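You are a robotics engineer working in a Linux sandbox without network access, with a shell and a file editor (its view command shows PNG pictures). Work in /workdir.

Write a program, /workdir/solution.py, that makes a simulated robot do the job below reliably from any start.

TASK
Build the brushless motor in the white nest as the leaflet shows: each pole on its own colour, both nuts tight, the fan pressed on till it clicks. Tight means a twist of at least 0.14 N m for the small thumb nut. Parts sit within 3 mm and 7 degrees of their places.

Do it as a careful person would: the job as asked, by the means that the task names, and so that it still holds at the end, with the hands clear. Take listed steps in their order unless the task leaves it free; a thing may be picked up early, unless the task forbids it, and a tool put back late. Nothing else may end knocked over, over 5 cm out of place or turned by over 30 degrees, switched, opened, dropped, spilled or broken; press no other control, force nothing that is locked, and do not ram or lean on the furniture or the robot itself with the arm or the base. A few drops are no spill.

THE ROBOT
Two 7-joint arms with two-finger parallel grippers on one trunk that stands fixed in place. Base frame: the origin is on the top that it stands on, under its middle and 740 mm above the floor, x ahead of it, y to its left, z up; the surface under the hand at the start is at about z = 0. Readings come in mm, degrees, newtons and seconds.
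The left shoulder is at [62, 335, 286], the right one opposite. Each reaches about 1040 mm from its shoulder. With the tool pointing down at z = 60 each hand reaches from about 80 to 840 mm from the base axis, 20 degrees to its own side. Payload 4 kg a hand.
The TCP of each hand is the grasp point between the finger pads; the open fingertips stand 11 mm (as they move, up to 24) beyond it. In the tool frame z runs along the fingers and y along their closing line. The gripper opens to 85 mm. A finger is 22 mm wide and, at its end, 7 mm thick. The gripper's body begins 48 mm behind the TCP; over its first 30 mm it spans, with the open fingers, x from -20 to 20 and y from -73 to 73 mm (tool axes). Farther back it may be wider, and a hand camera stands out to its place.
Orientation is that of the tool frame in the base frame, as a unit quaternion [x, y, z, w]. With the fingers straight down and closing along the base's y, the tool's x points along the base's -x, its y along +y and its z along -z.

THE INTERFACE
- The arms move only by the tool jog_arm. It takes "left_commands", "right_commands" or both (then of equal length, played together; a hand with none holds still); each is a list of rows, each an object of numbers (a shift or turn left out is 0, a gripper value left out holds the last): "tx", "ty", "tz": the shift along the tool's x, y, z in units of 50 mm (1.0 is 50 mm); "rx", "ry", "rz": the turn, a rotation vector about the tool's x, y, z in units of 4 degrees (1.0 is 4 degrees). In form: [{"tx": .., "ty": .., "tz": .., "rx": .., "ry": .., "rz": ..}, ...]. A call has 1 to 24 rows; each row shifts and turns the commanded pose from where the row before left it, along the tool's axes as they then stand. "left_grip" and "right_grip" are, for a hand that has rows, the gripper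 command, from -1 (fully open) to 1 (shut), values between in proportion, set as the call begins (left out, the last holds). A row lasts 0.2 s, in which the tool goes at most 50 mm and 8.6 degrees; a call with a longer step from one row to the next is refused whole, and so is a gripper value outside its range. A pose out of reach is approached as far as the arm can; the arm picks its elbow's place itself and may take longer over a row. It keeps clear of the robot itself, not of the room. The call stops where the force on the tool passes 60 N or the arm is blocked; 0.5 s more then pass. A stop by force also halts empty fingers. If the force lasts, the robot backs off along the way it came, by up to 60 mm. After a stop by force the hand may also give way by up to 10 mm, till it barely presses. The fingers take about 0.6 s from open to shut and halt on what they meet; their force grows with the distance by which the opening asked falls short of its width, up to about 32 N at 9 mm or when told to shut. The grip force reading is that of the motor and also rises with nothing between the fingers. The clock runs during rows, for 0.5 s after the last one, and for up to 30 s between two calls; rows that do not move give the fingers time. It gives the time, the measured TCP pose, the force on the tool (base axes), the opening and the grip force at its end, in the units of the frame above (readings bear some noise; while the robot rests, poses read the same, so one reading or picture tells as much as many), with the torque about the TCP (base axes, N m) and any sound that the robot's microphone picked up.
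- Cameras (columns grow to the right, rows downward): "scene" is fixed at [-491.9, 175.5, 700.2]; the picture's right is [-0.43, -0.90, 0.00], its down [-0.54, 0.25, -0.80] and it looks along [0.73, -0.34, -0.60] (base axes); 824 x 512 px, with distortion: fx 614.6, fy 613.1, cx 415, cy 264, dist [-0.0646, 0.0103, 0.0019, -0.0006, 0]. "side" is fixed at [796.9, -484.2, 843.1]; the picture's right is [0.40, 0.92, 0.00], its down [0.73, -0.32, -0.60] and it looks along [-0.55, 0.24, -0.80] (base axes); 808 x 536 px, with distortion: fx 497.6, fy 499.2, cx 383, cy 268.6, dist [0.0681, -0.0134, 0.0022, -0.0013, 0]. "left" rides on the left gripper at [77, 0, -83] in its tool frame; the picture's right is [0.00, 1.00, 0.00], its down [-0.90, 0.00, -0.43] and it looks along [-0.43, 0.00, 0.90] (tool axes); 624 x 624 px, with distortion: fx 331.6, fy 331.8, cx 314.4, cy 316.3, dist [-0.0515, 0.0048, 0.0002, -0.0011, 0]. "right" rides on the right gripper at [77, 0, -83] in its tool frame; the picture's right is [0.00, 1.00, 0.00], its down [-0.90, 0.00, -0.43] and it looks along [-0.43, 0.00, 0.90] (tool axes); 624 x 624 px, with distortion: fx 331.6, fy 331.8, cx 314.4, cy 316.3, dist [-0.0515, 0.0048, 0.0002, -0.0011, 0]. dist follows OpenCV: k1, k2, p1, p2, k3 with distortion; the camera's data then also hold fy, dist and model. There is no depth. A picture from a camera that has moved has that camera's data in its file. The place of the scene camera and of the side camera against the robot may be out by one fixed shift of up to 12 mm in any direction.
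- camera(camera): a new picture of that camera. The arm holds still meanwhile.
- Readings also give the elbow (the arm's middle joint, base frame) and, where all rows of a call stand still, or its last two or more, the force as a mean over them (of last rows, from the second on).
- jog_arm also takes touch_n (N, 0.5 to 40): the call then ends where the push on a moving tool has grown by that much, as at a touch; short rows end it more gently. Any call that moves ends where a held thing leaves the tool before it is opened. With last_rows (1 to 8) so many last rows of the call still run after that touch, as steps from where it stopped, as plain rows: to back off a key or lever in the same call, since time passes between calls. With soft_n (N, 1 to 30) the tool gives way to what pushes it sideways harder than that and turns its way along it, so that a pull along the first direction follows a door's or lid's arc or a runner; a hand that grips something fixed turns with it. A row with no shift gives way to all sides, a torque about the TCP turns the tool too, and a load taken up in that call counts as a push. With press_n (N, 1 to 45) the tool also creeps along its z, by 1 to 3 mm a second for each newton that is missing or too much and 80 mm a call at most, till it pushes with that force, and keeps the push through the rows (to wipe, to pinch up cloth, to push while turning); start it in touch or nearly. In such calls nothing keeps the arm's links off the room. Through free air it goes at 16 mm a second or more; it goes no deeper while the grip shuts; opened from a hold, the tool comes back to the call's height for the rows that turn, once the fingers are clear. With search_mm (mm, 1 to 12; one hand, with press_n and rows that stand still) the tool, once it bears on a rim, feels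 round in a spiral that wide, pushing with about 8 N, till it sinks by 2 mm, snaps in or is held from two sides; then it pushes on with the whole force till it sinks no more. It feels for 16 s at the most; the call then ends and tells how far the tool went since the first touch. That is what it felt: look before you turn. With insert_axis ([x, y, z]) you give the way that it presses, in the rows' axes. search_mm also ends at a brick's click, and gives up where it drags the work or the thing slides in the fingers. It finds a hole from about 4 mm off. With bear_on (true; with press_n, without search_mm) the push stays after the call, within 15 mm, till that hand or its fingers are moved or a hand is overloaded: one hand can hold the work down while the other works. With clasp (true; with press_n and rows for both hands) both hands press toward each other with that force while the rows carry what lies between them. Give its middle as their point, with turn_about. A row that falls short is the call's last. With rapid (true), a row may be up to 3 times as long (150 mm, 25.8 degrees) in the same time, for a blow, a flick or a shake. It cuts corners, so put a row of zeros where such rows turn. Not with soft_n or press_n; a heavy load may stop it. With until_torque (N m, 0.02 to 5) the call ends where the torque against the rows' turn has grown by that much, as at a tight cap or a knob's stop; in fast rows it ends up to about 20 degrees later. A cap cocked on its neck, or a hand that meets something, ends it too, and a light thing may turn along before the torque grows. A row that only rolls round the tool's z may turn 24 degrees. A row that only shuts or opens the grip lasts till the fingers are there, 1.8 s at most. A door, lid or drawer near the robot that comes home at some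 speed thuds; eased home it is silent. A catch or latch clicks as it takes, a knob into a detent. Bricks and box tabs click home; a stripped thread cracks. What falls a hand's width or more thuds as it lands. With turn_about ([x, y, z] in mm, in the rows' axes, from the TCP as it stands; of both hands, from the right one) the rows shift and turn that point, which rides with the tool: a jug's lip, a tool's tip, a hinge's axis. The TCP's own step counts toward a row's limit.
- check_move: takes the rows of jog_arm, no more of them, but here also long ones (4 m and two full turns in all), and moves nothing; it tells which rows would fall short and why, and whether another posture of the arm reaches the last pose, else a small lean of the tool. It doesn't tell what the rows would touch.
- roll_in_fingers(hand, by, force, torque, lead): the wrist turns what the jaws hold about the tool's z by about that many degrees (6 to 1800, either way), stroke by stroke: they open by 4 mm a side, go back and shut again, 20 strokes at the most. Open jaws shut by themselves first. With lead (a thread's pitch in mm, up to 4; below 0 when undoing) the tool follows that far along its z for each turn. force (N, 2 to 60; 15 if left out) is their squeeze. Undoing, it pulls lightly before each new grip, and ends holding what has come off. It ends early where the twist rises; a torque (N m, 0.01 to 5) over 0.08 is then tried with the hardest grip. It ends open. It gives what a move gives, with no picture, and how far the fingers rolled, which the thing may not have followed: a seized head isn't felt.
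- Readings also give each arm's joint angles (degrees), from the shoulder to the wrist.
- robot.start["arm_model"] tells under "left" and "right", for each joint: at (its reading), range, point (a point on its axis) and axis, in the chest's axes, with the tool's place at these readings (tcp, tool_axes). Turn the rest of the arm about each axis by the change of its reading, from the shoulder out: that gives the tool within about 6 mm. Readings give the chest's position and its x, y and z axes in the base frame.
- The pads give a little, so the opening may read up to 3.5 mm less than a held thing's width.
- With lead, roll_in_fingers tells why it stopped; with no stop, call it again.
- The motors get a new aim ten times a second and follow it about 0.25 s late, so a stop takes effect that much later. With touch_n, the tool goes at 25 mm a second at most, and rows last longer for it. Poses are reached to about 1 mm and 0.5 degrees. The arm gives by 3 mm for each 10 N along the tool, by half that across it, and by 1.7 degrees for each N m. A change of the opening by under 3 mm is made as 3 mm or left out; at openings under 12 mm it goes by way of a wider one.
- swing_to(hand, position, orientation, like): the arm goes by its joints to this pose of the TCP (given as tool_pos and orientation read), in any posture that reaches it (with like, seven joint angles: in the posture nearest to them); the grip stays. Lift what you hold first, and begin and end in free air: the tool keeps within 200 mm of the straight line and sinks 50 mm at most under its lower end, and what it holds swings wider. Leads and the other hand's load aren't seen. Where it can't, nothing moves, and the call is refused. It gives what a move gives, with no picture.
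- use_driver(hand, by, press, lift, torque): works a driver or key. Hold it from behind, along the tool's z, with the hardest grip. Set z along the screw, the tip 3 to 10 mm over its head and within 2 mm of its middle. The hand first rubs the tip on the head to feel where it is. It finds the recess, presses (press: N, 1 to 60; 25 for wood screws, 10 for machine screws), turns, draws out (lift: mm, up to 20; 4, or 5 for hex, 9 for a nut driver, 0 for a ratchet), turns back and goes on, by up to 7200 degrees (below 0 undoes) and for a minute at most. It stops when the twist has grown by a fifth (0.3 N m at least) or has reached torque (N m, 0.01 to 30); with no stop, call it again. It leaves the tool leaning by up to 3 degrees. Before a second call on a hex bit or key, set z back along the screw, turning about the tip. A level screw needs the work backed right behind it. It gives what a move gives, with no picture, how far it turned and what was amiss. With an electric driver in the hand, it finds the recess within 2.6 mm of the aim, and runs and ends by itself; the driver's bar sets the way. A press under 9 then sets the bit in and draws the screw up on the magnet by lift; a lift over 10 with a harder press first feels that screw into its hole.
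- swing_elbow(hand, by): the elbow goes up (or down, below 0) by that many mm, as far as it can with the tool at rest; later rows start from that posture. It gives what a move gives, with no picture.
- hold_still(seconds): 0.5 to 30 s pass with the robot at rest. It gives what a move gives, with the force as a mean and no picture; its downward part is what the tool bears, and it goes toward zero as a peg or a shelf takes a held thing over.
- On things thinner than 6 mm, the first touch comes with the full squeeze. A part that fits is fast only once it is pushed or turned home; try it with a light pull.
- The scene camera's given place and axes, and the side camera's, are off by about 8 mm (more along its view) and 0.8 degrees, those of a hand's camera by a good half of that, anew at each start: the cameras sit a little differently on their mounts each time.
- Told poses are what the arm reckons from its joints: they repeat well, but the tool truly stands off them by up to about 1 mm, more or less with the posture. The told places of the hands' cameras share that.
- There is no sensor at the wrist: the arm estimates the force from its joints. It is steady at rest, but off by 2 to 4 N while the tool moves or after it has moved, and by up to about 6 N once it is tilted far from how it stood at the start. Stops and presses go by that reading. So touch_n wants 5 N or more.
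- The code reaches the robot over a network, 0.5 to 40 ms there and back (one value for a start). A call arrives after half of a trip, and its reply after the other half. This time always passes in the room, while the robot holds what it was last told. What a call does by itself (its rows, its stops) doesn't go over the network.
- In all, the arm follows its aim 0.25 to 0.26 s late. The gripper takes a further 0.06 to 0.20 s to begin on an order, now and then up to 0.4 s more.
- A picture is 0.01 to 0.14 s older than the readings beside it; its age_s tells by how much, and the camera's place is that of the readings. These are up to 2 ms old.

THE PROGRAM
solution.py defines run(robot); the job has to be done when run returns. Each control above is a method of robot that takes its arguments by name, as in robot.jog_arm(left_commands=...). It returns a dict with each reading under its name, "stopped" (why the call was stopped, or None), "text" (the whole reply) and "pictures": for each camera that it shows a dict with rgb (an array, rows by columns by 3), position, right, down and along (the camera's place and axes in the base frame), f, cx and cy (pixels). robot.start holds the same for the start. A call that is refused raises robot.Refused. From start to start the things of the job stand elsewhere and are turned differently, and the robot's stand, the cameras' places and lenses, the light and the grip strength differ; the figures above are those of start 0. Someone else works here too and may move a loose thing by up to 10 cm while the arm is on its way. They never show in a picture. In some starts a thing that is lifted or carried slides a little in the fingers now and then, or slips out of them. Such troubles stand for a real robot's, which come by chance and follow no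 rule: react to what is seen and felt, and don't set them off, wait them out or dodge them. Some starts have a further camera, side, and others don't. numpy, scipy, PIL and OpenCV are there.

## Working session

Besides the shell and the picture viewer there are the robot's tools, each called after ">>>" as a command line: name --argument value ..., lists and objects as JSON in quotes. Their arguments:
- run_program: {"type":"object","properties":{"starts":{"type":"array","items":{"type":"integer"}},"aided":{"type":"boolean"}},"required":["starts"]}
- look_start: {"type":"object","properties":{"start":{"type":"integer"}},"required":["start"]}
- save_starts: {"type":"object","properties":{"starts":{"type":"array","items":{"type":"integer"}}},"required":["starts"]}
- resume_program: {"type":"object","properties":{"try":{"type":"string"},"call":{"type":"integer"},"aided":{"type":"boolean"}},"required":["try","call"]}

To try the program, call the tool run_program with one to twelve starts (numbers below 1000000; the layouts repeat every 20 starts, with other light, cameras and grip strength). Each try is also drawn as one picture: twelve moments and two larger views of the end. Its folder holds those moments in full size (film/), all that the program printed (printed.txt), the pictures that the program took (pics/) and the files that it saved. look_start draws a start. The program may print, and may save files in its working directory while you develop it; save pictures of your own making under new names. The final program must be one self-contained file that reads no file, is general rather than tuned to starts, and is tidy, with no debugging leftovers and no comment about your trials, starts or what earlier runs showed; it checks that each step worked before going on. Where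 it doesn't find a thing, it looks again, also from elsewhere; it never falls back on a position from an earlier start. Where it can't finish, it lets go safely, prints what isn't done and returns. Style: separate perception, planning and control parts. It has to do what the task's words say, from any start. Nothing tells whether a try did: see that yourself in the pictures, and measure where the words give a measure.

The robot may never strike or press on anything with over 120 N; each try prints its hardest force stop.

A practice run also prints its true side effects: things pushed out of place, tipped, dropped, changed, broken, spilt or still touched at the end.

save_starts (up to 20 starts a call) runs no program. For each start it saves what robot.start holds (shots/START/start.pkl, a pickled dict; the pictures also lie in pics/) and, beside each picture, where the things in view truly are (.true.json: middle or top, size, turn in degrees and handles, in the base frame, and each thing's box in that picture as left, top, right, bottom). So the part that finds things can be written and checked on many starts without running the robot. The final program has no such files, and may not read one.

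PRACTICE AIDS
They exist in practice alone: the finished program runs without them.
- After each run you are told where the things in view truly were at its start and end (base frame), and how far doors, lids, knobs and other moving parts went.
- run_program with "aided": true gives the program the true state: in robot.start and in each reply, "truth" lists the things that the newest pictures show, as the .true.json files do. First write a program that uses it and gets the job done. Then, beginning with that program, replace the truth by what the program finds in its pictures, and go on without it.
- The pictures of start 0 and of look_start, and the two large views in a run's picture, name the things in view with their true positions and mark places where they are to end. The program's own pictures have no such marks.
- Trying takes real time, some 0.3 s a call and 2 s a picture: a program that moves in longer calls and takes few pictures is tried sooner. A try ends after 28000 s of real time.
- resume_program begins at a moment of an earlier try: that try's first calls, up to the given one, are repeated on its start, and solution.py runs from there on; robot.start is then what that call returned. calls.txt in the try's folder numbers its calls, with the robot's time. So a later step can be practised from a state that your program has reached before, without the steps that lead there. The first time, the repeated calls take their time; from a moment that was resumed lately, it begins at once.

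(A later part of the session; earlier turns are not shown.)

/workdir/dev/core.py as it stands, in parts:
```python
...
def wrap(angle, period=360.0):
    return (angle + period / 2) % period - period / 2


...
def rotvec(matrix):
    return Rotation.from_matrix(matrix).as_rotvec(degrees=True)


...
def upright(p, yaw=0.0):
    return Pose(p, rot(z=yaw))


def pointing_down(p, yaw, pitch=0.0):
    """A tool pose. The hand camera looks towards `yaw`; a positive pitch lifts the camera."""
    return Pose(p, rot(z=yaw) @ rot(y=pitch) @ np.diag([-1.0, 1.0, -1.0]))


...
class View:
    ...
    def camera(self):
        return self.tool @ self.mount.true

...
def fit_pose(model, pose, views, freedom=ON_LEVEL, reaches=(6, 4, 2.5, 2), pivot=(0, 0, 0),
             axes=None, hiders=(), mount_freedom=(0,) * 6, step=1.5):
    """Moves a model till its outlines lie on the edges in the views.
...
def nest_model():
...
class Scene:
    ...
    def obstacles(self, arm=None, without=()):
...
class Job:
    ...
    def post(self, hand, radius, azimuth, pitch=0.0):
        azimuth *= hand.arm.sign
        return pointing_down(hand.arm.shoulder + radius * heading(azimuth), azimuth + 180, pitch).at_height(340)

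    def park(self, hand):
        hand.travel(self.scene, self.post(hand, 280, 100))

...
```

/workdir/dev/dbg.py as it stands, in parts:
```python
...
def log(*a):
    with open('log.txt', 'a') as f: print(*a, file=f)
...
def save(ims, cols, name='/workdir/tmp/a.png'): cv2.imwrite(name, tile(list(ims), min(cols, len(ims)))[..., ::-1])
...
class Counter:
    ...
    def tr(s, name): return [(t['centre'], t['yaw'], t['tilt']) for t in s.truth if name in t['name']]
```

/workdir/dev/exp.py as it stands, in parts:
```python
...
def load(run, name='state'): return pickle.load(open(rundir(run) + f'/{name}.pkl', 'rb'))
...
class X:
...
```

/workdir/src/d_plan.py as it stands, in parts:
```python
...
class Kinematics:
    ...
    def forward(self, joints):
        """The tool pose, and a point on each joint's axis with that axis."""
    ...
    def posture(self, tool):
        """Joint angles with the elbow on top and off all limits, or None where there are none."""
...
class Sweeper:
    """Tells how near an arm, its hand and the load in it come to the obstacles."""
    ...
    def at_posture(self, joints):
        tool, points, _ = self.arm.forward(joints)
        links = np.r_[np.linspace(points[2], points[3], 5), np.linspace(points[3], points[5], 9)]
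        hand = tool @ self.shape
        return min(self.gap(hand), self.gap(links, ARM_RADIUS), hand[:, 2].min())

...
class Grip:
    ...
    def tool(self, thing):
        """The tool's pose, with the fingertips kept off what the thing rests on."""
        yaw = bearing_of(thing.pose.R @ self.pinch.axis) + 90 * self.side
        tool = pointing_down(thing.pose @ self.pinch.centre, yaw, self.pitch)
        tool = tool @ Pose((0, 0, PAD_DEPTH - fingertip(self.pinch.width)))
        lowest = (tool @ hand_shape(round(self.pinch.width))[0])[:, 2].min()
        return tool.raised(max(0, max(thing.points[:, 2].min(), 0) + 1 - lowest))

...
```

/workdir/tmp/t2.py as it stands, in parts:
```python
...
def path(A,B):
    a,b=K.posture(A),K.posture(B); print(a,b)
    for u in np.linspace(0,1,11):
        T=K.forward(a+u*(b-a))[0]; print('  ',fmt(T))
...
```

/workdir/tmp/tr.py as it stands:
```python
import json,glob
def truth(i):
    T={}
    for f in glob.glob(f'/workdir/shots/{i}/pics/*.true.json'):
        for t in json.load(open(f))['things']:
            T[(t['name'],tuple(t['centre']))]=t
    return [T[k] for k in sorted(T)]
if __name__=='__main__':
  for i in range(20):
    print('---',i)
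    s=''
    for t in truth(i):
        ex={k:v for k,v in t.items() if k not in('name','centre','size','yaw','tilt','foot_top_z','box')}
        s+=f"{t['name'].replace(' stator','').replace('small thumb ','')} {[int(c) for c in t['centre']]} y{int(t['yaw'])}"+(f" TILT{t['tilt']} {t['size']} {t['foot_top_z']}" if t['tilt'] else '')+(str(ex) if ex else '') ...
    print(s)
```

```bash
cd /workdir; tail -14 runs/019*/moves.txt | cut -c1-200; cat > tmp/t6.py <<'EOF'
import sys; sys.path.insert(0,'/workdir/dev')
from exp import *
fs=sorted(glob.glob('runs/019*/pics/*right.png'))[-2:]; F=sorted(glob.glob('runs/019*/film/*'))[-2:]
save([cv2.imread(f)[::-1,::-1,::-1] for f in fs]+[cv2.resize(cv2.imread(f)[...,::-1],(624,390)) for f in F],2)
EOF
python3 tmp/t6.py
```

```text
27 swing_to left  at [334.   79.6 130.2] F [-1.5 -0.7 -0.6] w 0.0 t 66.3  
29 swing_to left  at [299.8  49.8 129.8] F [0.9 0.1 0.9] w 0.0 t 71.5  
31 swing_to left  at [ 11.8 606.1 339.8] F [ 0.4  0.1 -0.8] w 0.0 t 79.3  
32 jog_arm right {'right_grip': -0.6941176470588235} at [  11.1 -605.7  339.8] F [-1.   1.4 -0.2] w 72.4 t 80.6  
33 swing_to right  at [295.  220.5 153.1] F [-1.6  0.9  0.1] w 72.4 t 89.0  
34 jog_arm right  at [294.7 221.3 123.8] F [-1.2  0.3  1. ] w 72.4 t 89.7  
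36 jog_arm right  at [294.6 221.7 123.1] F [-1.8  0.2  0.8] w 72.4 t 90.5  
37 jog_arm right {'touch_n': 8} at [294.8 221.2  23.1] F [-1.4  1.2  1.3] w 72.4 t 95.0  
38 jog_arm right  at [294.8 221.3  23.4] F [-1.4  1.2  1.2] w 72.4 t 95.8  
39 jog_arm right  at [294.7 221.1  22.2] F [-1.   1.6  0.9] w 72.4 t 96.5  
40 jog_arm right  at [294.6 220.9  19.8] F [-2.1  1.4  1. ] w 72.4 t 97.2  
41 jog_arm right {'right_grip': 1.0} at [294.6 221.2  20.6] F [-1.1  1.5  0.4] w 56.0 t 98.6  
43 jog_arm right  at [294.5 220.6  33.9] F [-1.3  0.5 -1.9] w 56.0 t 99.4  
44 swing_to right  at [307.3 155.2  64.2] F [1.6 0.3 0.2] w 9.2 t 101.2 stopped (right hand): the held thing left the tool; the commanded pose is now the measured one 
```

View /workdir/tmp/a.png

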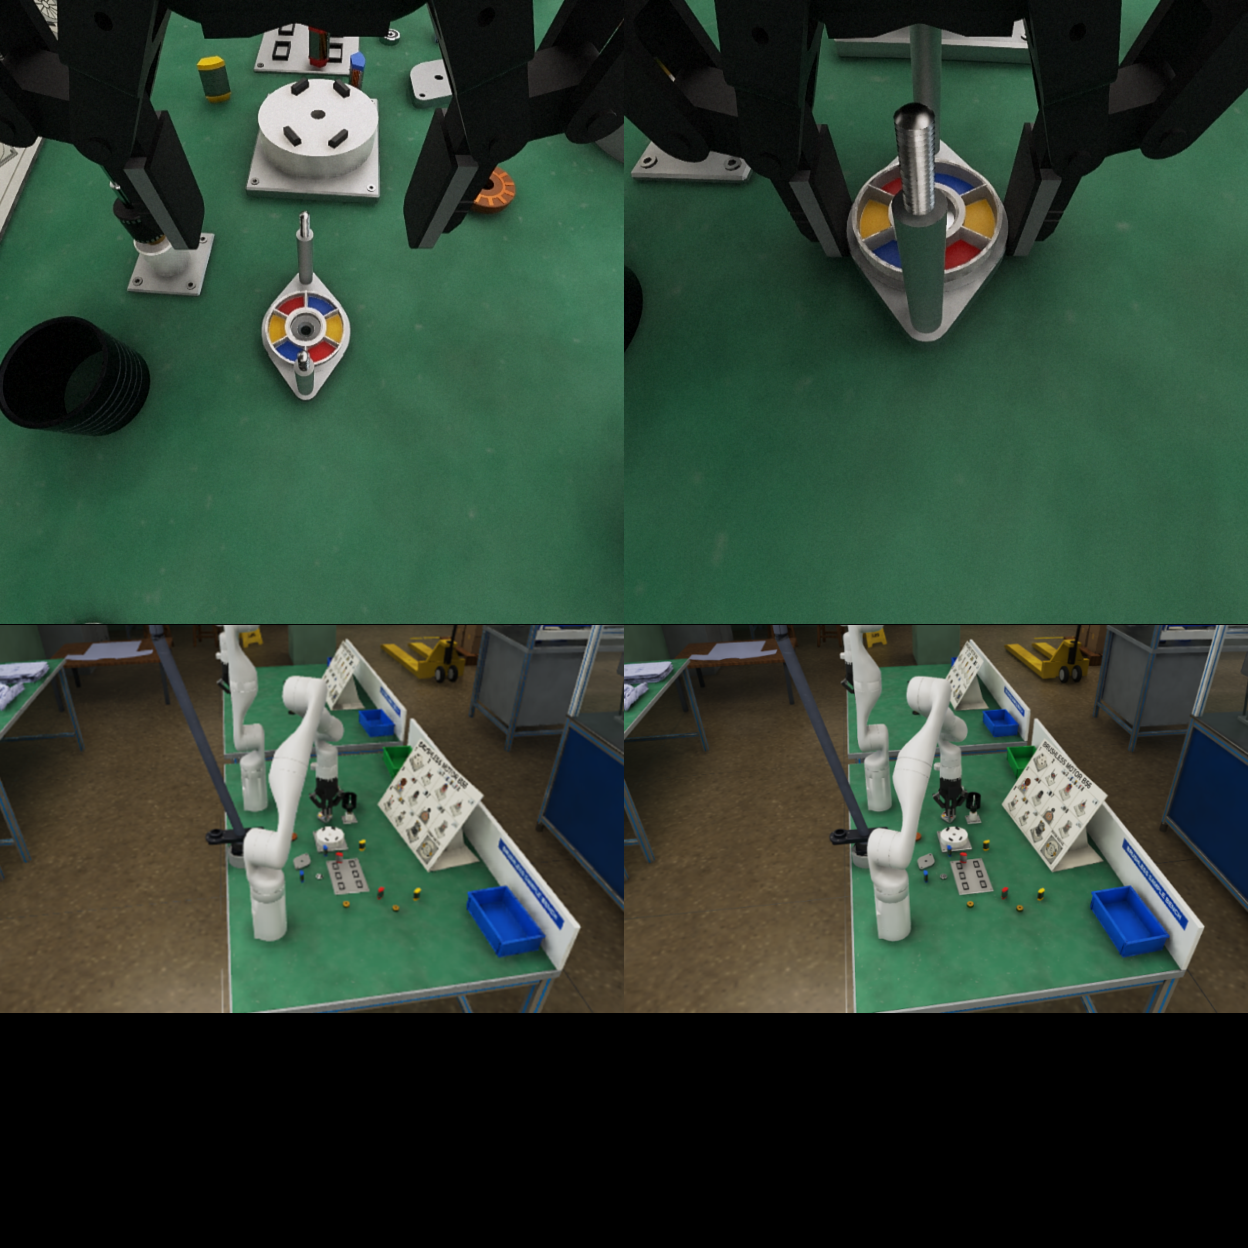

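>>> run_program --starts '[26,46]' --aided true

```text
start 26: the program ran to its end; ended at 304 s after 195 calls; force stops 0; side effects: none; picture: runs/020_start26/film.png
truly, at the start (base frame, mm): front flange middle [295.0, 221.0, 36.0], turned -85.0 degrees; red stator pole middle [398.0, -255.0, 18.0], turned -56.0 degrees; yellow stator pole middle [400.0, -12.0, 18.0], turned 109.0 degrees; blue stator pole middle [270.0, -23.0, 18.0], turned -172.0 degrees; red stator pole middle [309.0, -72.0, 22.0], turned -118.0 degrees; yellow stator pole middle [505.0, -277.0, 18.0], turned 121.0 degrees; blue stator pole middle [175.0, -141.0, 18.0], turned 180.0 degrees; magnet rotor middle [395.0, 175.0, 56.0], turned -90.0 degrees; connection ring middle [167.0, 91.0, 6.0], turned -87.0 degrees; stator housing middle [415.0, 267.0, 24.0], turned 111.0 degrees; rear bearing middle [233.0, -133.0, 4.0], turned -115.0 degrees; rear flange middle [188.0, -51.0, 5.0], turned 59.0 degrees; small thumb nut middle [428.0, -315.0, 7.0], turned 25.0 degrees; small thumb nut middle [289.0, -275.0, 7.0], turned 132.0 degrees; cooling fan middle [383.0, 402.0, 8.0], turned 87.0 degrees; leaflet middle [648.0, 58.0, 133.0], turned -82.0 degrees
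truly, at the end (base frame, mm): front flange middle [300.0, 50.0, 68.0], turned -90.0 degrees; red stator pole middle [311.0, 29.0, 59.0], turned -60.0 degrees; yellow stator pole middle [310.0, 49.0, 59.0], turned 13.0 degrees; blue stator pole middle [299.0, 65.0, 51.0], turned -34.0 degrees; red stator pole middle [170.0, 155.0, 6.0], turned 61.0 degrees; yellow stator pole middle [191.0, 55.0, 6.0], turned -169.0 degrees; blue stator pole middle [290.0, 34.0, 58.0], turned -121.0 degrees; magnet rotor middle [395.0, 175.0, 56.0], turned -90.0 degrees; connection ring middle [149.0, 74.0, 6.0], turned -43.0 degrees; stator housing middle [415.0, 267.0, 24.0], turned 111.0 degrees; rear bearing middle [233.0, -133.0, 4.0], turned -115.0 degrees; rear flange middle [188.0, -51.0, 5.0], turned 59.0 degrees; small thumb nut middle [428.0, -315.0, 7.0], turned 25.0 degrees; small thumb nut middle [289.0, -275.0, 7.0], turned 132.0 degrees; cooling fan middle [383.0, 402.0, 8.0], turned 87.0 degrees; leaflet middle [648.0, 58.0, 133.0], turned -82.0 degrees

start 46: the program ran to its end; ended at 296 s after 190 calls; force stops 0; side effects: none; picture: runs/020_start46/film.png
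truly, at the start (base frame, mm): front flange middle [295.0, 221.0, 36.0], turned -85.0 degrees; red stator pole middle [398.0, -255.0, 18.0], turned -56.0 degrees; yellow stator pole middle [400.0, -12.0, 18.0], turned 109.0 degrees; blue stator pole middle [270.0, -23.0, 18.0], turned -172.0 degrees; red stator pole middle [309.0, -72.0, 22.0], turned -118.0 degrees; yellow stator pole middle [505.0, -277.0, 18.0], turned 121.0 degrees; blue stator pole middle [175.0, -141.0, 18.0], turned 180.0 degrees; magnet rotor middle [395.0, 175.0, 56.0], turned -90.0 degrees; connection ring middle [167.0, 91.0, 6.0], turned -87.0 degrees; stator housing middle [415.0, 267.0, 24.0], turned 111.0 degrees; rear bearing middle [233.0, -133.0, 4.0], turned -115.0 degrees; rear flange middle [188.0, -51.0, 5.0], turned 59.0 degrees; small thumb nut middle [429.0, -314.0, 7.0], turned 25.0 degrees; small thumb nut middle [289.0, -275.0, 7.0], turned 132.0 degrees; cooling fan middle [383.0, 402.0, 8.0], turned 87.0 degrees; leaflet middle [648.0, 59.0, 133.0], turned -82.0 degrees
truly, at the end (base frame, mm): front flange middle [300.0, 50.0, 68.0], turned -90.0 degrees; red stator pole middle [309.0, 34.0, 58.0], turned -60.0 degrees; yellow stator pole middle [318.0, 50.0, 58.0], turned 0.0 degrees; blue stator pole middle [309.0, 66.0, 58.0], turned 60.0 degrees; red stator pole middle [290.0, 67.0, 63.0], turned 120.0 degrees; yellow stator pole middle [281.0, 50.0, 58.0], turned 180.0 degrees; blue stator pole middle [290.0, 34.0, 58.0], turned -120.0 degrees; magnet rotor middle [395.0, 175.0, 56.0], turned -90.0 degrees; connection ring middle [167.0, 91.0, 6.0], turned -87.0 degrees; stator housing middle [415.0, 267.0, 24.0], turned 111.0 degrees; rear bearing middle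 [233.0, -133.0, 4.0], turned -115.0 degrees; rear flange middle [188.0, -51.0, 5.0], turned 59.0 degrees; small thumb nut middle [429.0, -314.0, 7.0], turned 25.0 degrees; small thumb nut middle [289.0, -275.0, 7.0], turned 132.0 degrees; cooling fan middle [383.0, 402.0, 8.0], turned 87.0 degrees; leaflet middle [648.0, 59.0, 133.0], turned -82.0 degrees
```

```bash
cd /workdir; for d in runs/020*; do cut -c1-190 $d/log.txt | grep -v saved; done
```

```text
right [300.3   49.47   0.  ] yaw 89.7 tilt 0.00 0.9983525535420099 [-3.89  1.9   5.57] [-0.11  0.38  0.11] t 39.0
left [299.9   49.24   0.  ] yaw 90.0 tilt 0.00 1.0 [-2.16  0.86 -0.5 ] [-0.69 -0.22 -0.2 ] t 71.8
--- front flange right 20.3 [295. 221.   0.] call 30
   fit 35 front flange: moved(tool) [-0.17  0.51  0.18] dyaw -0.5 score 0.79 len 344 at [295.53 220.87  -0.18]
   fit 42 front flange: moved(tool) [-1.24  0.06  1.8 ] dyaw 0.0 score 0.84 len 458 at [296.25 219.04  -2.  ]
   width 56.0 held [-0.16  0.   20.58]
   fit 46 front flange: moved(tool) [-1.16  0.06  1.7 ] dyaw -0.0 score 0.84 len 454 at [300.41  47.09  44.78]
   fit 46 model: moved(tool) [-0.07  0.63  0.17] dyaw -0.3 score 0.86 len 255 at [300.54  49.17  -0.17]
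   lower hit rel [0.16 0.41 0.19] F [-1.6  1.3  1.4] 50
   want [300.54  49.17  68.33] -90 [([300.0, 50.0, 68.0], -90.0, 0)]
--- yellow pole right 4.1 [ 505. -277.    0.] call 53
   fit 57 yellow pole: moved(tool) [-0.52  0.17 -0.04] dyaw -0.2 score 0.99 len 124 at [ 504.64 -277.41    0.04]
   fit 64 yellow pole: moved(tool) [0.01 0.02 0.01] dyaw 0.0 score 0.95 len 66 at [ 504.93 -277.61    0.15]
   width 11.9 held [-0.61  0.   49.46]
   fit 68 yellow pole: moved(tool) [-0.19 -0.01  0.33] dyaw 0.2 score 0.95 len 66 at [281.48  48.78 103.41]
   fit 68 model: moved(tool) [-0.1   0.58  0.07] dyaw -0.3 score 0.87 len 183 at [300.49  49.14  -0.07]
   lower hit rel [ 0.11 -0.14  0.11] F [ 1.7  0.1 -0.1] 72
   want [281.49  49.24  57.93] -180 [([281.0, 49.0, 58.0], 180.0, 0)]
--- red pole right 3.8 [ 398. -255.    0.] call 75
   fit 79 red pole: moved(tool) [ 0.17  0.6  -0.03] dyaw -0.1 score 1.00 len 124 at [ 398.48 -255.4     0.03]
   fit 86 red pole: moved(tool) [-0.4   0.18  0.21] dyaw 0.5 score 0.93 len 66 at [ 398.61 -256.15   -0.33]
   width 11.9 held [-0.52  0.04 50.17]
   fit 89 red pole: moved(tool) [-0.66  0.2   1.9 ] dyaw 0.3 score 0.95 len 64 at [309.11  32.57 118.42]
   fit 89 model: moved(tool) [0.68 0.1  0.07] dyaw -0.4 score 0.86 len 147 at [300.54  49.49  -0.08]
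   lower hit rel [0.15 0.1  1.61] F [-1.  -0.6 -0.7] 93
   want [309.92  32.97  57.92] -60 [([310.0, 33.0, 58.0], -60.0, 0)]
--- blue pole right 17.6 [270. -23.   0.] call 96
   fit 100 blue pole: moved(tool) [-0.54  0.39 -0.02] dyaw -0.7 score 1.00 len 124 at [270.46 -23.48   0.03]
   fit 107 blue pole: moved(tool) [ 0.01 -0.12  0.34] dyaw -0.1 score 0.95 len 63 at [269.99 -24.01  -0.6 ]
   width 11.9 held [-0.33  0.   49.77]
   fit 111 blue pole: moved(tool) [ 0.18 -0.06  0.05] dyaw -0.5 score 0.95 len 64 at [309.64  64.87 119.51]
   fit 111 model: moved(tool) [ 0.24 -0.37  0.07] dyaw -0.2 score 0.88 len 147 at [300.29  49.44  -0.07]
   lower free rel [-0.03  0.2  -0.1 ] F [-0.2  1.6  3.5] 115
   want [309.85  65.87  57.93] 60 [([310.0, 66.0, 58.0], 60.0, 0)]
--- red pole right 9.2 [309. -72.   4.] call 118
   fit 122 red pole: moved(tool) [-0.81 -0.18  0.02] dyaw -1.0 score 1.00 len 124 at [309.63 -72.55   3.98]
   fit 129 red pole: moved(tool) [0.24 0.01 0.42] dyaw -0.5 score 0.95 len 66 at [309.59 -72.9    3.47]
   width 11.9 held [-0.21 -0.05 49.92]
   fit 133 red pole: moved(tool) [0.26 0.03 0.38] dyaw -0.3 score 1.00 len 66 at [291.12  65.69 118.88]
   fit 133 model: moved(tool) [ 0.58 -0.02  0.01] dyaw -0.2 score 0.85 len 129 at [300.39  49.55  -0.01]
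   lower free rel [-0.69  1.41 16.09] F [ 1.8  1.3 -0.8] 137
   lower hit rel [ 0.31  0.11 10.49] F [ 0.6  0.5 -1.1] 141
   want [290.92  66.02  57.99] -240 [([310.0, 33.0, 58.0], -60.0, 0), ([291.0, 66.0, 58.0], 119.0, 0)]
--- blue pole left 13.6 [ 175. -141.    0.] call 144
   fit 148 blue pole: moved(tool) [-0.02  0.59 -0.04] dyaw 0.2 score 1.00 len 120 at [ 174.41 -140.98    0.04]
   fit 155 blue pole: moved(tool) [ 0.22  0.17 -0.54] dyaw -0.1 score 0.93 len 62 at [ 174.68 -140.94    0.03]
   width 11.9 held [-0.35 -0.05 49.86]
   fit 159 blue pole: moved(tool) [ 0.18  0.25 -0.54] dyaw 0.4 score 0.98 len 62 at [289.98  33.22 119.56]
   fit 159 model: moved(tool) [-0.22  0.07  0.04] dyaw -0.1 score 0.93 len 88 at [299.68  49.29  -0.04]
   lower free rel [-0.34 -1.96 16.88] F [-1.1 -0.1  0. ] 163
   lower hit rel [ 0.36 -0.36 11.18] F [0.2 0.5 0.8] 167
   want [290.17  32.84  57.96] -120 [([305.0, 56.0, 51.0], 56.0, 90), ([292.0, 37.0, 62.0], -135.0, 21)]
--- yellow pole left 5.8 [400. -12.   0.] call 170
   fit 174 yellow pole: moved(tool) [-0.83  0.77 -0.05] dyaw -0.5 score 1.00 len 120 at [399.46 -13.     0.05]
   fit 181 yellow pole: moved(tool) [ 0.35  0.09 -0.41] dyaw -0.5 score 0.98 len 62 at [399.27 -12.7   -0.14]
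   width 11.9 held [-0.11  0.08 49.85]
   fit 184 yellow pole: moved(tool) [ 0.27  0.04 -0.31] dyaw -0.5 score 0.95 len 62 at [319.28  49.19 103.95]
   fit 184 model: moved(tool) [-0.45 -0.07  0.07] dyaw 0.3 score 0.88 len 135 at [299.98  49.69  -0.06]
   lower free rel [ 1.07 -0.   16.92] F [-0.8 -0.8  0.3] 188
   lower hit rel [ 1.67 -2.7  14.42] F [-0.6  0.3 -0.2] 192
   want [318.98  49.79  57.94] 0 [([310.0, 49.0, 59.0], 13.0, 49)]
right [298.97  49.87   0.  ] yaw 90.0 tilt 0.00 1.0 [-11.07  -0.9    3.38] [ 0.05 -0.03  0.09] t 37.9
left [299.65  50.2    0.  ] yaw 90.0 tilt 0.00 0.988734835355286 [ 0.24 -4.46 -2.03] [-0.08 -0.43 -0.11] t 70.8
--- front flange right 20.3 [295. 221.   0.] call 30
   fit 35 front flange: moved(tool) [ 0.23 -1.39  0.15] dyaw -0.0 score 0.71 len 357 at [293.59 221.11  -0.14]
   fit 42 front flange: moved(tool) [-3.88  0.11  0.81] dyaw -0.1 score 0.81 len 466 at [292.76 219.18  -2.38]
   width 55.9 held [-0.2  -0.02 20.54]
   fit 46 front flange: moved(tool) [-3.85  0.12  0.79] dyaw -0.1 score 0.81 len 466 at [298.58  48.4   45.09]
   fit 46 model: moved(tool) [-0.78 -0.8   0.35] dyaw -0.0 score 1.00 len 255 at [298.86  49.41  -0.35]
   lower free rel [0.68 0.29 0.3 ] F [3.1 0.4 3.9] 50
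   want [298.86  49.41  68.15] -90 [([300.0, 50.0, 68.0], -90.0, 0)]
--- yellow pole right 4.1 [ 505. -277.    0.] call 53
   fit 57 yellow pole: moved(tool) [-1.28 -0.55 -0.07] dyaw 0.1 score 1.00 len 126 at [ 503.62 -277.2     0.08]
   fit 64 yellow pole: moved(tool) [-1.18 -0.14 -1.8 ] dyaw -0.5 score 0.98 len 64 at [ 503.32 -276.28    0.82]
   width 11.8 held [ 0.64  0.16 50.62]
   fit 67 yellow pole: moved(tool) [-1.61 -0.14 -1.04] dyaw -0.1 score 1.00 len 64 at [279.1   50.54 119.24]
   fit 67 model: moved(tool) [-0.42 -0.76  0.19] dyaw -0.0 score 0.98 len 178 at [298.89  49.78  -0.18]
   lower free rel [0.42 0.11 0.16] F [ 0.4 -2.3  5.6] 71
   want [279.89  49.79  57.82] -180 [([281.0, 51.0, 58.0], 180.0, 0)]
--- red pole right 3.8 [ 398. -255.    0.] call 74
   fit 78 red pole: moved(tool) [-0.36 -0.49 -0.04] dyaw -0.0 score 1.00 len 126 at [ 397.43 -254.8     0.05]
   fit 85 red pole: moved(tool) [-1.51  0.13 -1.48] dyaw -0.1 score 0.98 len 64 at [ 397.11 -254.81    0.54]
   width 11.8 held [ 0.25  0.   49.65]
   fit 88 red pole: moved(tool) [-1.93  0.19 -0.79] dyaw -0.4 score 0.98 len 66 at [308.55  33.7  119.78]
   fit 88 model: moved(tool) [-0.97 -0.25  0.05] dyaw -0.1 score 0.77 len 150 at [298.69  49.92  -0.05]
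   lower free rel [-0.06  0.16  0.2 ] F [ 0.2 -1.3  5.4] 92
   want [308.18  33.46  57.95] -60 [([309.0, 34.0, 58.0], -60.0, 0)]
--- blue pole right 16.8 [270. -23.   0.] call 95
   fit 99 blue pole: moved(tool) [-0.14 -0.79 -0.01] dyaw -0.1 score 0.99 len 126 at [269.24 -23.25   0.01]
   fit 106 blue pole: moved(tool) [-1.99 -0.14 -1.57] dyaw -0.2 score 0.93 len 66 at [268.   -23.25   0.21]
   width 11.8 held [-0.04  0.09 49.59]
   fit 110 blue pole: moved(tool) [-1.79 -0.18 -1.91] dyaw -0.2 score 0.93 len 64 at [308.77  66.49 120.08]
   fit 110 model: moved(tool) [-0.57  0.79  0.08] dyaw -0.0 score 0.87 len 152 at [298.77  49.8   -0.08]
   lower hit rel [ 0.14 -0.1   0.09] F [ 0.3 -1.   2.1] 114
   want [308.26  66.26  57.92] 60 [([308.0, 66.0, 58.0], 60.0, 0)]
--- red pole right 9.2 [309. -72.   4.] call 117
   fit 121 red pole: moved(tool) [ 0.67 -0.92  0.07] dyaw -0.5 score 0.99 len 126 at [307.97 -72.5    3.94]
   fit 128 red pole: moved(tool) [-2.27 -0.29 -1.97] dyaw 0.5 score 0.87 len 68 at [307.19 -72.73   4.64]
   width 11.8 held [-0.17  0.   49.96]
   fit 132 red pole: moved(tool) [-2.45 -0.19 -1.88] dyaw 0.2 score 0.89 len 68 at [289.05  66.45 120.23]
   fit 132 model: moved(tool) [-0.79 -0.13  0.09] dyaw 0.1 score 0.82 len 136 at [298.91  49.92  -0.08]
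   lower hit rel [-0.62  1.76 29.42] F [ 0.9 -1.2  0.3] 136
   want [289.38  66.35  57.92] -240 [([309.0, 34.0, 58.0], -60.0, 0), ([289.0, 67.0, 63.0], 120.0, 5)]
--- blue pole left 13.5 [ 175. -141.    0.] call 139
   fit 143 blue pole: moved(tool) [-0.53  0.45 -0.06] dyaw -0.2 score 0.99 len 118 at [ 174.55 -140.47    0.06]
   fit 150 blue pole: moved(tool) [ 0.32  0.24 -0.33] dyaw 0.6 score 0.97 len 57 at [ 174.71 -140.29   -0.42]
   width 11.8 held [-0.02 -0.09 50.14]
   fit 154 blue pole: moved(tool) [ 0.55  0.23 -0.77] dyaw 0.5 score 1.00 len 58 at [289.74  33.58 120.04]
   fit 154 model: moved(tool) [-0.17  0.1   0.07] dyaw 0.1 score 0.84 len 116 at [299.46  50.19  -0.07]
   lower free rel [-0.53 -1.35 16.13] F [-0.3  0.7 -0.1] 158
   lower hit rel [ 0.57  0.05 10.23] F [0.  0.7 0.3] 162
   want [289.99  33.72  57.93] -120 [([309.0, 66.0, 58.0], 60.0, 2), ([290.0, 34.0, 58.0], -120.0, 0)]
--- yellow pole left 5.8 [400. -12.   0.] call 165
   fit 169 yellow pole: moved(tool) [-0.71 -0.05 -0.08] dyaw -0.2 score 0.97 len 117 at [399.32 -12.19   0.08]
   fit 176 yellow pole: moved(tool) [ 0.63  0.3  -0.15] dyaw -0.8 score 0.93 len 60 at [399.35 -12.59  -0.  ]
   width 11.8 held [-0.86  0.14 49.92]
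   fit 179 yellow pole: moved(tool) [0.43 0.38 0.06] dyaw -1.1 score 0.88 len 62 at [317.98  50.44 103.37]
   fit 179 model: moved(tool) [-0.46  0.37  0.04] dyaw 0.5 score 0.79 len 108 at [299.29  50.66  -0.04]
   lower free rel [ 1.59 -0.38 16.02] F [ 0.1  1.8 -1.3] 183
   lower hit rel [-1.01 -0.28 10.62] F [-1.2 -1.3  0.4] 187
   want [318.29  50.81  57.96] 0 [([318.0, 50.0, 58.0], 0.0, 0), ([281.0, 50.0, 58.0], 180.0, 0)]
```

```bash
cd /workdir; awk '$1>=141 && $1<=168' runs/020_start26/moves.txt | cut -c1-150; cat > tmp/t6.py <<'EOF'
import sys; sys.path.insert(0,'/workdir/dev')
from exp import *
S=pickle.load(open('runs/020_start26/shots.pkl','rb'))
save([cv2.resize(np.ascontiguousarray(v.rgb[::-1,::-1]),(420,420),interpolation=cv2.INTER_AREA) for v in S if 143<=v.n<=170][:6],3); print([v.n for v in S if 143<=v.n<=170])
EOF
python3 tmp/t6.py
```

```text
141 jog_arm right {'touch_n': 6} at [291.3  66.2 100.4] F [ 0.6  0.5 -1.1] w 11.9 t 229.8 stopped in row 6 (right hand): the force on the tool changed
142 jog_arm right {'right_grip': 0.5788235294117647} at [291.3  66.1 100.2] F [ 1.5  0.9 -0.9] w 17.7 t 230.7  
143 jog_arm right  at [291.3  65.6 150. ] F [ 2.3  1.1 -1. ] w 17.7 t 232.0  
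145 swing_to right  at [  11.7 -605.4  339.9] F [ 0.8  1.3 -1. ] w 17.7 t 240.3  
146 jog_arm left {'left_grip': 0.3411764705882353} at [ 11.7 605.8 339.8] F [-0.3 -0.1 -0.5] w 28.1 t 241.4  
147 swing_to left  at [ 175.2 -140.7   94.2] F [-0.4  0.2 -0.6] w 28.1 t 250.1  
149 jog_arm left  at [ 175.2 -140.8   94.4] F [-0.5  0.2 -0.7] w 28.1 t 250.9  
150 jog_arm left {'touch_n': 8} at [ 174.  -140.9   52.5] F [-0.6  0.  -0.2] w 28.1 t 253.0  
151 jog_arm left  at [ 174. -141.   53.] F [-0.6  0.1 -0.2] w 28.1 t 253.7  
152 jog_arm left  at [ 174.  -140.9   51.7] F [-1.   0.2 -0.5] w 28.1 t 254.4  
153 jog_arm left  at [ 174.9 -141.4   50. ] F [-0.6  1.5  0.5] w 28.1 t 255.2  
154 jog_arm left {'left_grip': 1.0} at [ 174.9 -141.4   49.9] F [-0.5  1.4  0.5] w 11.9 t 256.3  
156 jog_arm left  at [ 174.9 -140.8   64. ] F [-0.3  0.8 -0.9] w 11.9 t 257.0  
157 swing_to left  at [290.6  32.9 199.8] F [-1.4 -0.4 -0.8] w 11.9 t 260.1  
158 jog_arm left  at [290.3  33.1 169.6] F [-0.2  0.4  0.3] w 11.9 t 261.0  
160 jog_arm left  at [289.3  31.2 131.4] F [-0.9 -0.3 -1.2] w 11.9 t 262.1  
161 jog_arm left  at [289.5  31.7 130.5] F [-0.5 -0.4  0.6] w 11.9 t 262.9  
162 jog_arm left  at [289.9  31.2 128.8] F [-0.7  0.1 -0.1] w 11.9 t 263.6  
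163 jog_arm left {'touch_n': 6} at [290.2  30.7 106.7] F [-1.1 -0.1  0. ] w 11.9 t 267.3  
164 jog_arm left  at [289.8  32.5 106.3] F [-0.4  0.1 -0.3] w 11.9 t 268.0  
165 jog_arm left  at [291.1  32.1 105. ] F [-0.5  0.5 -0.9] w 11.9 t 268.7  
166 jog_arm left  at [290.1  33.1 103.7] F [-0.5  0.1  1. ] w 11.9 t 269.4  
167 jog_arm left {'touch_n': 6} at [290.9  32.3 101. ] F [0.2 0.5 0.8] w 11.9 t 270.9 stopped in row 5 (left hand): the force on the tool changed by a
168 jog_arm left {'left_grip': 0.5788235294117647} at [290.9  32.4 101. ] F [ 0.5  0.4 -0.3] w 17.7 t 271.9  
[144, 148, 155, 159, 170]
```

View /workdir/tmp/a.png

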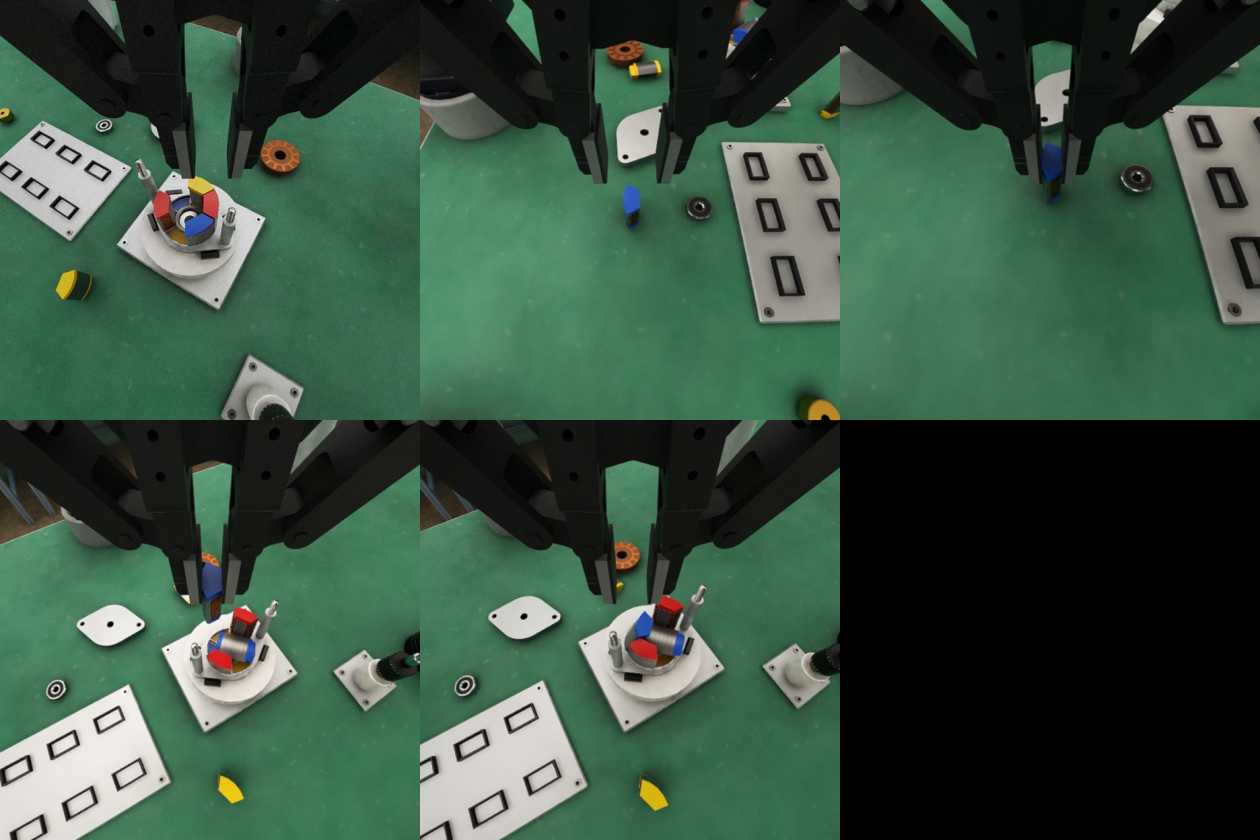

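```bash
cd /workdir; cat > solution.py <<'EOF'
import sys
sys.path.insert(0, '/workdir/dev')
from exp import *
def run(robot):
    x = X(robot, '020_start26', 's5'); R = x.H['right']; L = x.H['left']
    log(R.joints, R.arm.posture(x.job.post(R, 280, 100)))
    x.job.park(R); x.robot.camera(camera='scene'); log(x.robot.tr('pole'))
EOF
```

```text
(no output)
```

>>> resume_program --try "020_start26" --call 144 --aided true

```text
start 26: the program ran to its end; ended at 240 s after 2 calls; force stops 0; side effects: none; picture: runs/021_start26/film.png
truly, at the start (base frame, mm): front flange middle [295.0, 221.0, 36.0], turned -85.0 degrees; red stator pole middle [398.0, -255.0, 18.0], turned -56.0 degrees; yellow stator pole middle [400.0, -12.0, 18.0], turned 109.0 degrees; blue stator pole middle [270.0, -23.0, 18.0], turned -172.0 degrees; red stator pole middle [309.0, -72.0, 22.0], turned -118.0 degrees; yellow stator pole middle [505.0, -277.0, 18.0], turned 121.0 degrees; blue stator pole middle [175.0, -141.0, 18.0], turned 180.0 degrees; magnet rotor middle [395.0, 175.0, 56.0], turned -90.0 degrees; connection ring middle [167.0, 91.0, 6.0], turned -87.0 degrees; stator housing middle [415.0, 267.0, 24.0], turned 111.0 degrees; rear bearing middle [233.0, -133.0, 4.0], turned -115.0 degrees; rear flange middle [188.0, -51.0, 5.0], turned 59.0 degrees; small thumb nut middle [428.0, -315.0, 7.0], turned 25.0 degrees; small thumb nut middle [289.0, -275.0, 7.0], turned 132.0 degrees; cooling fan middle [383.0, 402.0, 8.0], turned 87.0 degrees; leaflet middle [648.0, 58.0, 133.0], turned -82.0 degrees
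truly, at the end (base frame, mm): front flange middle [300.0, 50.0, 68.0], turned -90.0 degrees; red stator pole middle [310.0, 33.0, 58.0], turned -60.0 degrees; yellow stator pole middle [400.0, -12.0, 18.0], turned 109.0 degrees; blue stator pole middle [310.0, 66.0, 58.0], turned 60.0 degrees; red stator pole middle [291.0, 66.0, 58.0], turned 119.0 degrees; yellow stator pole middle [281.0, 50.0, 58.0], turned -180.0 degrees; blue stator pole middle [175.0, -141.0, 18.0], turned 180.0 degrees; magnet rotor middle [395.0, 175.0, 56.0], turned -90.0 degrees; connection ring middle [167.0, 91.0, 6.0], turned -87.0 degrees; stator housing middle [415.0, 267.0, 24.0], turned 111.0 degrees; rear bearing middle [233.0, -133.0, 4.0], turned -115.0 degrees; rear flange middle [188.0, -51.0, 5.0], turned 59.0 degrees; small thumb nut middle [428.0, -315.0, 7.0], turned 25.0 degrees; small thumb nut middle [289.0, -275.0, 7.0], turned 132.0 degrees; cooling fan middle [383.0, 402.0, 8.0], turned 87.0 degrees
```

```bash
cd /workdir; cat runs/021*/log.txt; ls runs/021*/film
```

```text
[ 59.2  29.6  -0.8  98.    0.8  52.1 -30.3] [-100.26   -3.97    0.    104.25    0.     79.73    0.28]
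[([310.0, 33.0, 58.0], -60.0, 0), ([400.0, -12.0, 18.0], 109.0, 0), ([310.0, 66.0, 58.0], 60.0, 0), ([291.0, 66.0, 58.0], 119.0, 0), ([281.0, 50.0, 58.0], -180.0, 0), ([175.0, -141.0, 18.0], 180.0, 0)]
00_0s.png
01_22s.png
02_47s.png
03_64s.png
04_89s.png
05_103s.png
06_122s.png
07_136s.png
08_164s.png
09_184s.png
10_232s.png
11_240s.png
```

```bash
cd /workdir; cat > tmp/t6.py <<'EOF'
import sys; sys.path.insert(0,'/workdir/dev')
from exp import *
st=load('020_start26','s5'); J=st['job']; L,R=J.hands; sc=J.scene
G=pointing_down([175.2,-140.7,94.2],90)
sw=Sweeper(L.arm,sc.obstacles(L.arm),28)
for yaw in (90,-90):
  G=pointing_down([175.2,-140.7,94.2],yaw); q=L.arm.posture(G)
  if q is None: continue
  print(L.joints,q)
  for u in np.linspace(0,1,15):
    j=L.joints+u*(q-L.joints); print(round(u,2),L.arm.forward(j)[0].p,round(sw.at_posture(j),1))
print('019')
a=R.arm.posture(pointing_down([294.5,220.6,33.9],-85))
a=R.arm.posture(pointing_down([294.5,220.6,33.9],275))
for z in (67,97,127):
  b=R.arm.posture(pointing_down([300,50,z],270))
  print([R.arm.forward(a+u*(b-a))[0].p for u in (.3,.4,.5)])
EOF
python3 tmp/t6.py; grep -n "swing" runs/020_start46/moves.txt | awk '$1+0>100' | cut -c1-120 | head -8
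```

```text
[-97.2  -4.    2.9 104.3   0.1  79.8   0.1] [76.1  37.52 -0.   95.86  0.   46.62 13.86]
0.0 [ 11.89 605.83 339.91] 60.0
0.07 [ 74.12 628.89 328.15] 60.0
0.14 [143.86 636.68 315.39] 60.0
0.21 [217.14 627.1  301.63] 60.0
0.29 [289.44 599.1  286.92] 60.0
0.36 [355.99 552.84 271.27] 60.0
0.43 [412.1  489.74 254.71] 60.0
0.5 [453.48 412.42 237.28] 60.0
0.57 [476.54 324.59 219.02] 60.0
0.64 [478.71 230.88 199.96] 60.0
0.71 [458.59 136.48 180.14] 60.0
0.79 [416.16  46.92 159.61] 60.0
0.86 [352.77 -32.36 138.41] 52.8
0.93 [271.13 -96.32 116.59] 60.0
1.0 [ 175.2 -140.7   94.2] 35.6
[-97.2  -4.    2.9 104.3   0.1  79.8   0.1] [  76.09   37.51   -0.     95.88    0.     46.61 -166.12]
0.0 [ 11.89 605.83 339.91] 60.0
0.07 [ 74.13 628.87 328.15] 60.0
0.14 [143.88 636.65 315.38] 60.0
0.21 [217.15 627.05 301.62] 60.0
0.29 [289.45 599.04 286.9 ] 60.0
0.36 [355.99 552.77 271.25] 60.0
0.43 [412.09 489.66 254.69] 60.0
0.5 [453.45 412.34 237.27] 60.0
0.57 [476.5  324.52 219.  ] 60.0
0.64 [478.66 230.82 199.94] 60.0
0.71 [458.54 136.44 180.13] 60.0
0.79 [416.11  46.89 159.6 ] 60.0
0.86 [352.73 -32.37 138.4 ] 45.8
0.93 [271.11 -96.32 116.59] 60.0
1.0 [ 175.2 -140.7   94.2] 35.6
019
[array([303.44, 172.8 ,  45.15]), array([305.08, 156.09,  48.66]), array([306.02, 139.05,  52.06])]
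[array([303.56, 173.03,  56.22]), array([305.21, 156.34,  63.07]), array([306.15, 139.3 ,  69.6 ])]
[array([303.79, 173.52,  67.1 ]), array([305.48, 156.87,  77.25]), array([306.43, 139.82,  86.9 ])]
101:131 swing_to right  at [290.5  66.4 169.6] F [1.  0.4 0.1] w 11.8 t 217.4  
108:140 swing_to right  at [  11.2 -605.9  339.7] F [ 0.2 -0.1  1.2] w 17.8 t 232.9  
110:142 swing_to left  at [ 174.9 -140.2   93.8] F [0.7 0.1 0. ] w 28.1 t 242.6  
118:152 swing_to left  at [290.2  34.1 199.2] F [-1.9  0.4 -1. ] w 11.8 t 252.4  
132:168 swing_to left  at [400.1 -12.3  94.8] F [-0.4  0.3 -1.1] w 27.8 t 270.8  
140:178 swing_to left  at [318.5  49.2 153.7] F [-0.6  0.3 -1.2] w 11.8 t 284.4  
```

```bash
cd /workdir
cat > tmp/t6.py <<'EOF'
import sys; sys.path.insert(0,'/workdir/dev')
from exp import *
for run in ('020_start46','020_start26'):
  S=pickle.load(open(f'runs/{run}/shots.pkl','rb'))
  C=[v for v in S if v.tag=='calib']
  for V in (C[:6],C[6:]):
    m=V[0].mount
    for v in V:
        f=fit_pose(nest_model(),upright([300,50,0],90),[v],freedom=(10,10,10,0,0,5))
        print('  ',v.n,v.tool.p,round(wrap(v.tool.yaw)),'rel tool',(f.pose.p-[300,50,0])@v.tool.R,round(f.pose.yaw,2),round(f.score,2),f.length)
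    print(m.true.p-m.told.p,rotvec(m.true.R@m.told.R.T))
    m.true=m.told
    f=fit_pose(nest_model(),upright([300,50,0],90),V,reaches=(20,14,10,7,5,3,2,2,2,2),mount_freedom=(30,30,30,5,5,5))
    print(f.pose.p,m.true.p-m.told.p,rotvec(m.true.R@m.told.R.T))
EOF
python3 tmp/t6.py; cat runs/020_start46/pics/000_right.json
```

```text
   7 [300.52  51.5  228.53] -122 rel tool [-0.77 -0.94  0.67] 90.0 1.0 222.0
   9 [301.71  49.02 129.  ] 163 rel tool [-0.93  0.43 -0.02] 89.99 1.0 331.5
   11 [338.7   27.32 128.48] -122 rel tool [-0.74 -0.87  0.15] 89.95 1.0 336.0
   13 [299.8   52.37  88.55] -122 rel tool [-0.7  -0.84  0.17] -269.99 1.0 313.5
   15 [262.45  75.52 129.2 ] -122 rel tool [-0.81 -0.59  0.23] 89.99 1.0 331.5
   17 [297.43  51.88 128.53] -47 rel tool [ 0.56 -0.83  0.27] 89.95 1.0 256.5
[-11.07  -0.9    3.38] [ 0.05 -0.03  0.09]
[298.97  49.87   0.  ] [-11.07  -0.89   3.38] [ 0.05 -0.03  0.09]
   20 [298.78  49.89 229.11] 131 rel tool [-0.61 -0.03  0.99] 89.86 1.0 216.0
   22 [298.94  50.34 129.4 ] 56 rel tool [-0.04  0.4   0.23] 89.93 0.98 271.5
   24 [264.52  21.11 129.5 ] 131 rel tool [-0.42  0.01  0.43] 89.93 1.0 315.0
   26 [298.92  50.6   89.65] 131 rel tool [-0.54  0.11  0.21] 89.98 0.99 294.0
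   28 [333.09  79.01 130.15] 131 rel tool [-0.33  0.3   0.06] -269.95 1.0 318.0
   30 [298.12  50.06 129.65] -155 rel tool [-0.33 -0.31  0.35] -269.93 1.0 315.0
[ 0.24 -4.46 -2.03] [-0.08 -0.43 -0.11]
[299.66  50.19   0.  ] [ 0.3  -4.48 -2.01] [-0.09 -0.45 -0.12]
   7 [300.84  49.56 230.04] -122 rel tool [-0.03  0.58  0.  ] 89.82 1.0 220.5
   9 [300.56  49.31 129.66] 163 rel tool [0.3  0.42 0.18] 89.72 1.0 330.0
   11 [338.04  25.25 129.77] -122 rel tool [-0.33  0.52 -0.01] 89.73 1.0 336.0
   13 [299.72  49.73  89.37] -122 rel tool [-0.16  0.54  0.15] 89.7 1.0 312.0
   15 [262.38  73.17 129.93] -122 rel tool [-0.53  0.72  0.41] 89.72 1.0 325.5
   17 [300.6   49.16 129.79] -47 rel tool [-0.65 -0.23 -0.01] 89.68 1.0 295.5
[-3.89  1.9   5.57] [-0.11  0.38  0.11]
[300.3   49.47   0.  ] [-3.92  1.9   5.55] [-0.11  0.39  0.12]
   20 [299.97  49.33 229.65] 130 rel tool [0.21 0.27 0.42] 89.97 1.0 216.0
   22 [300.11  49.23 129.58] 56 rel tool [ 0.7  -0.38  0.12] 89.99 1.0 274.5
   24 [265.51  20.14 129.24] 131 rel tool [0.41 0.47 0.35] -269.98 1.0 319.5
   26 [300.51  49.99  88.73] 131 rel tool [0.42 0.54 0.08] -269.96 1.0 300.0
   28 [334.48  79.27 129.94] 131 rel tool [ 0.56  0.67 -0.09] -269.9 1.0 321.0
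   30 [300.51  49.41 129.58] -154 rel tool [-0.4   0.67  0.03] -269.98 1.0 316.5
[-2.16  0.86 -0.5 ] [-0.69 -0.22 -0.2 ]
[299.9   49.24   0.  ] [-2.16  0.82 -0.5 ] [-0.7  -0.22 -0.21]
{"position": [414.1, -225.9, 375.0], "right": [0.0003, 1.0, 0.0015], "down": [0.9033, -0.0009, 0.429], "along": [0.429, 0.0012, -0.9033], "f": 331.6, "cx": 314.4, "cy": 316.3, "fy": 331.8, "dist": [-0.0515, 0.0048, 0.0002, -0.0011, 0], "model": "radial", "age_s": 0.033}
```

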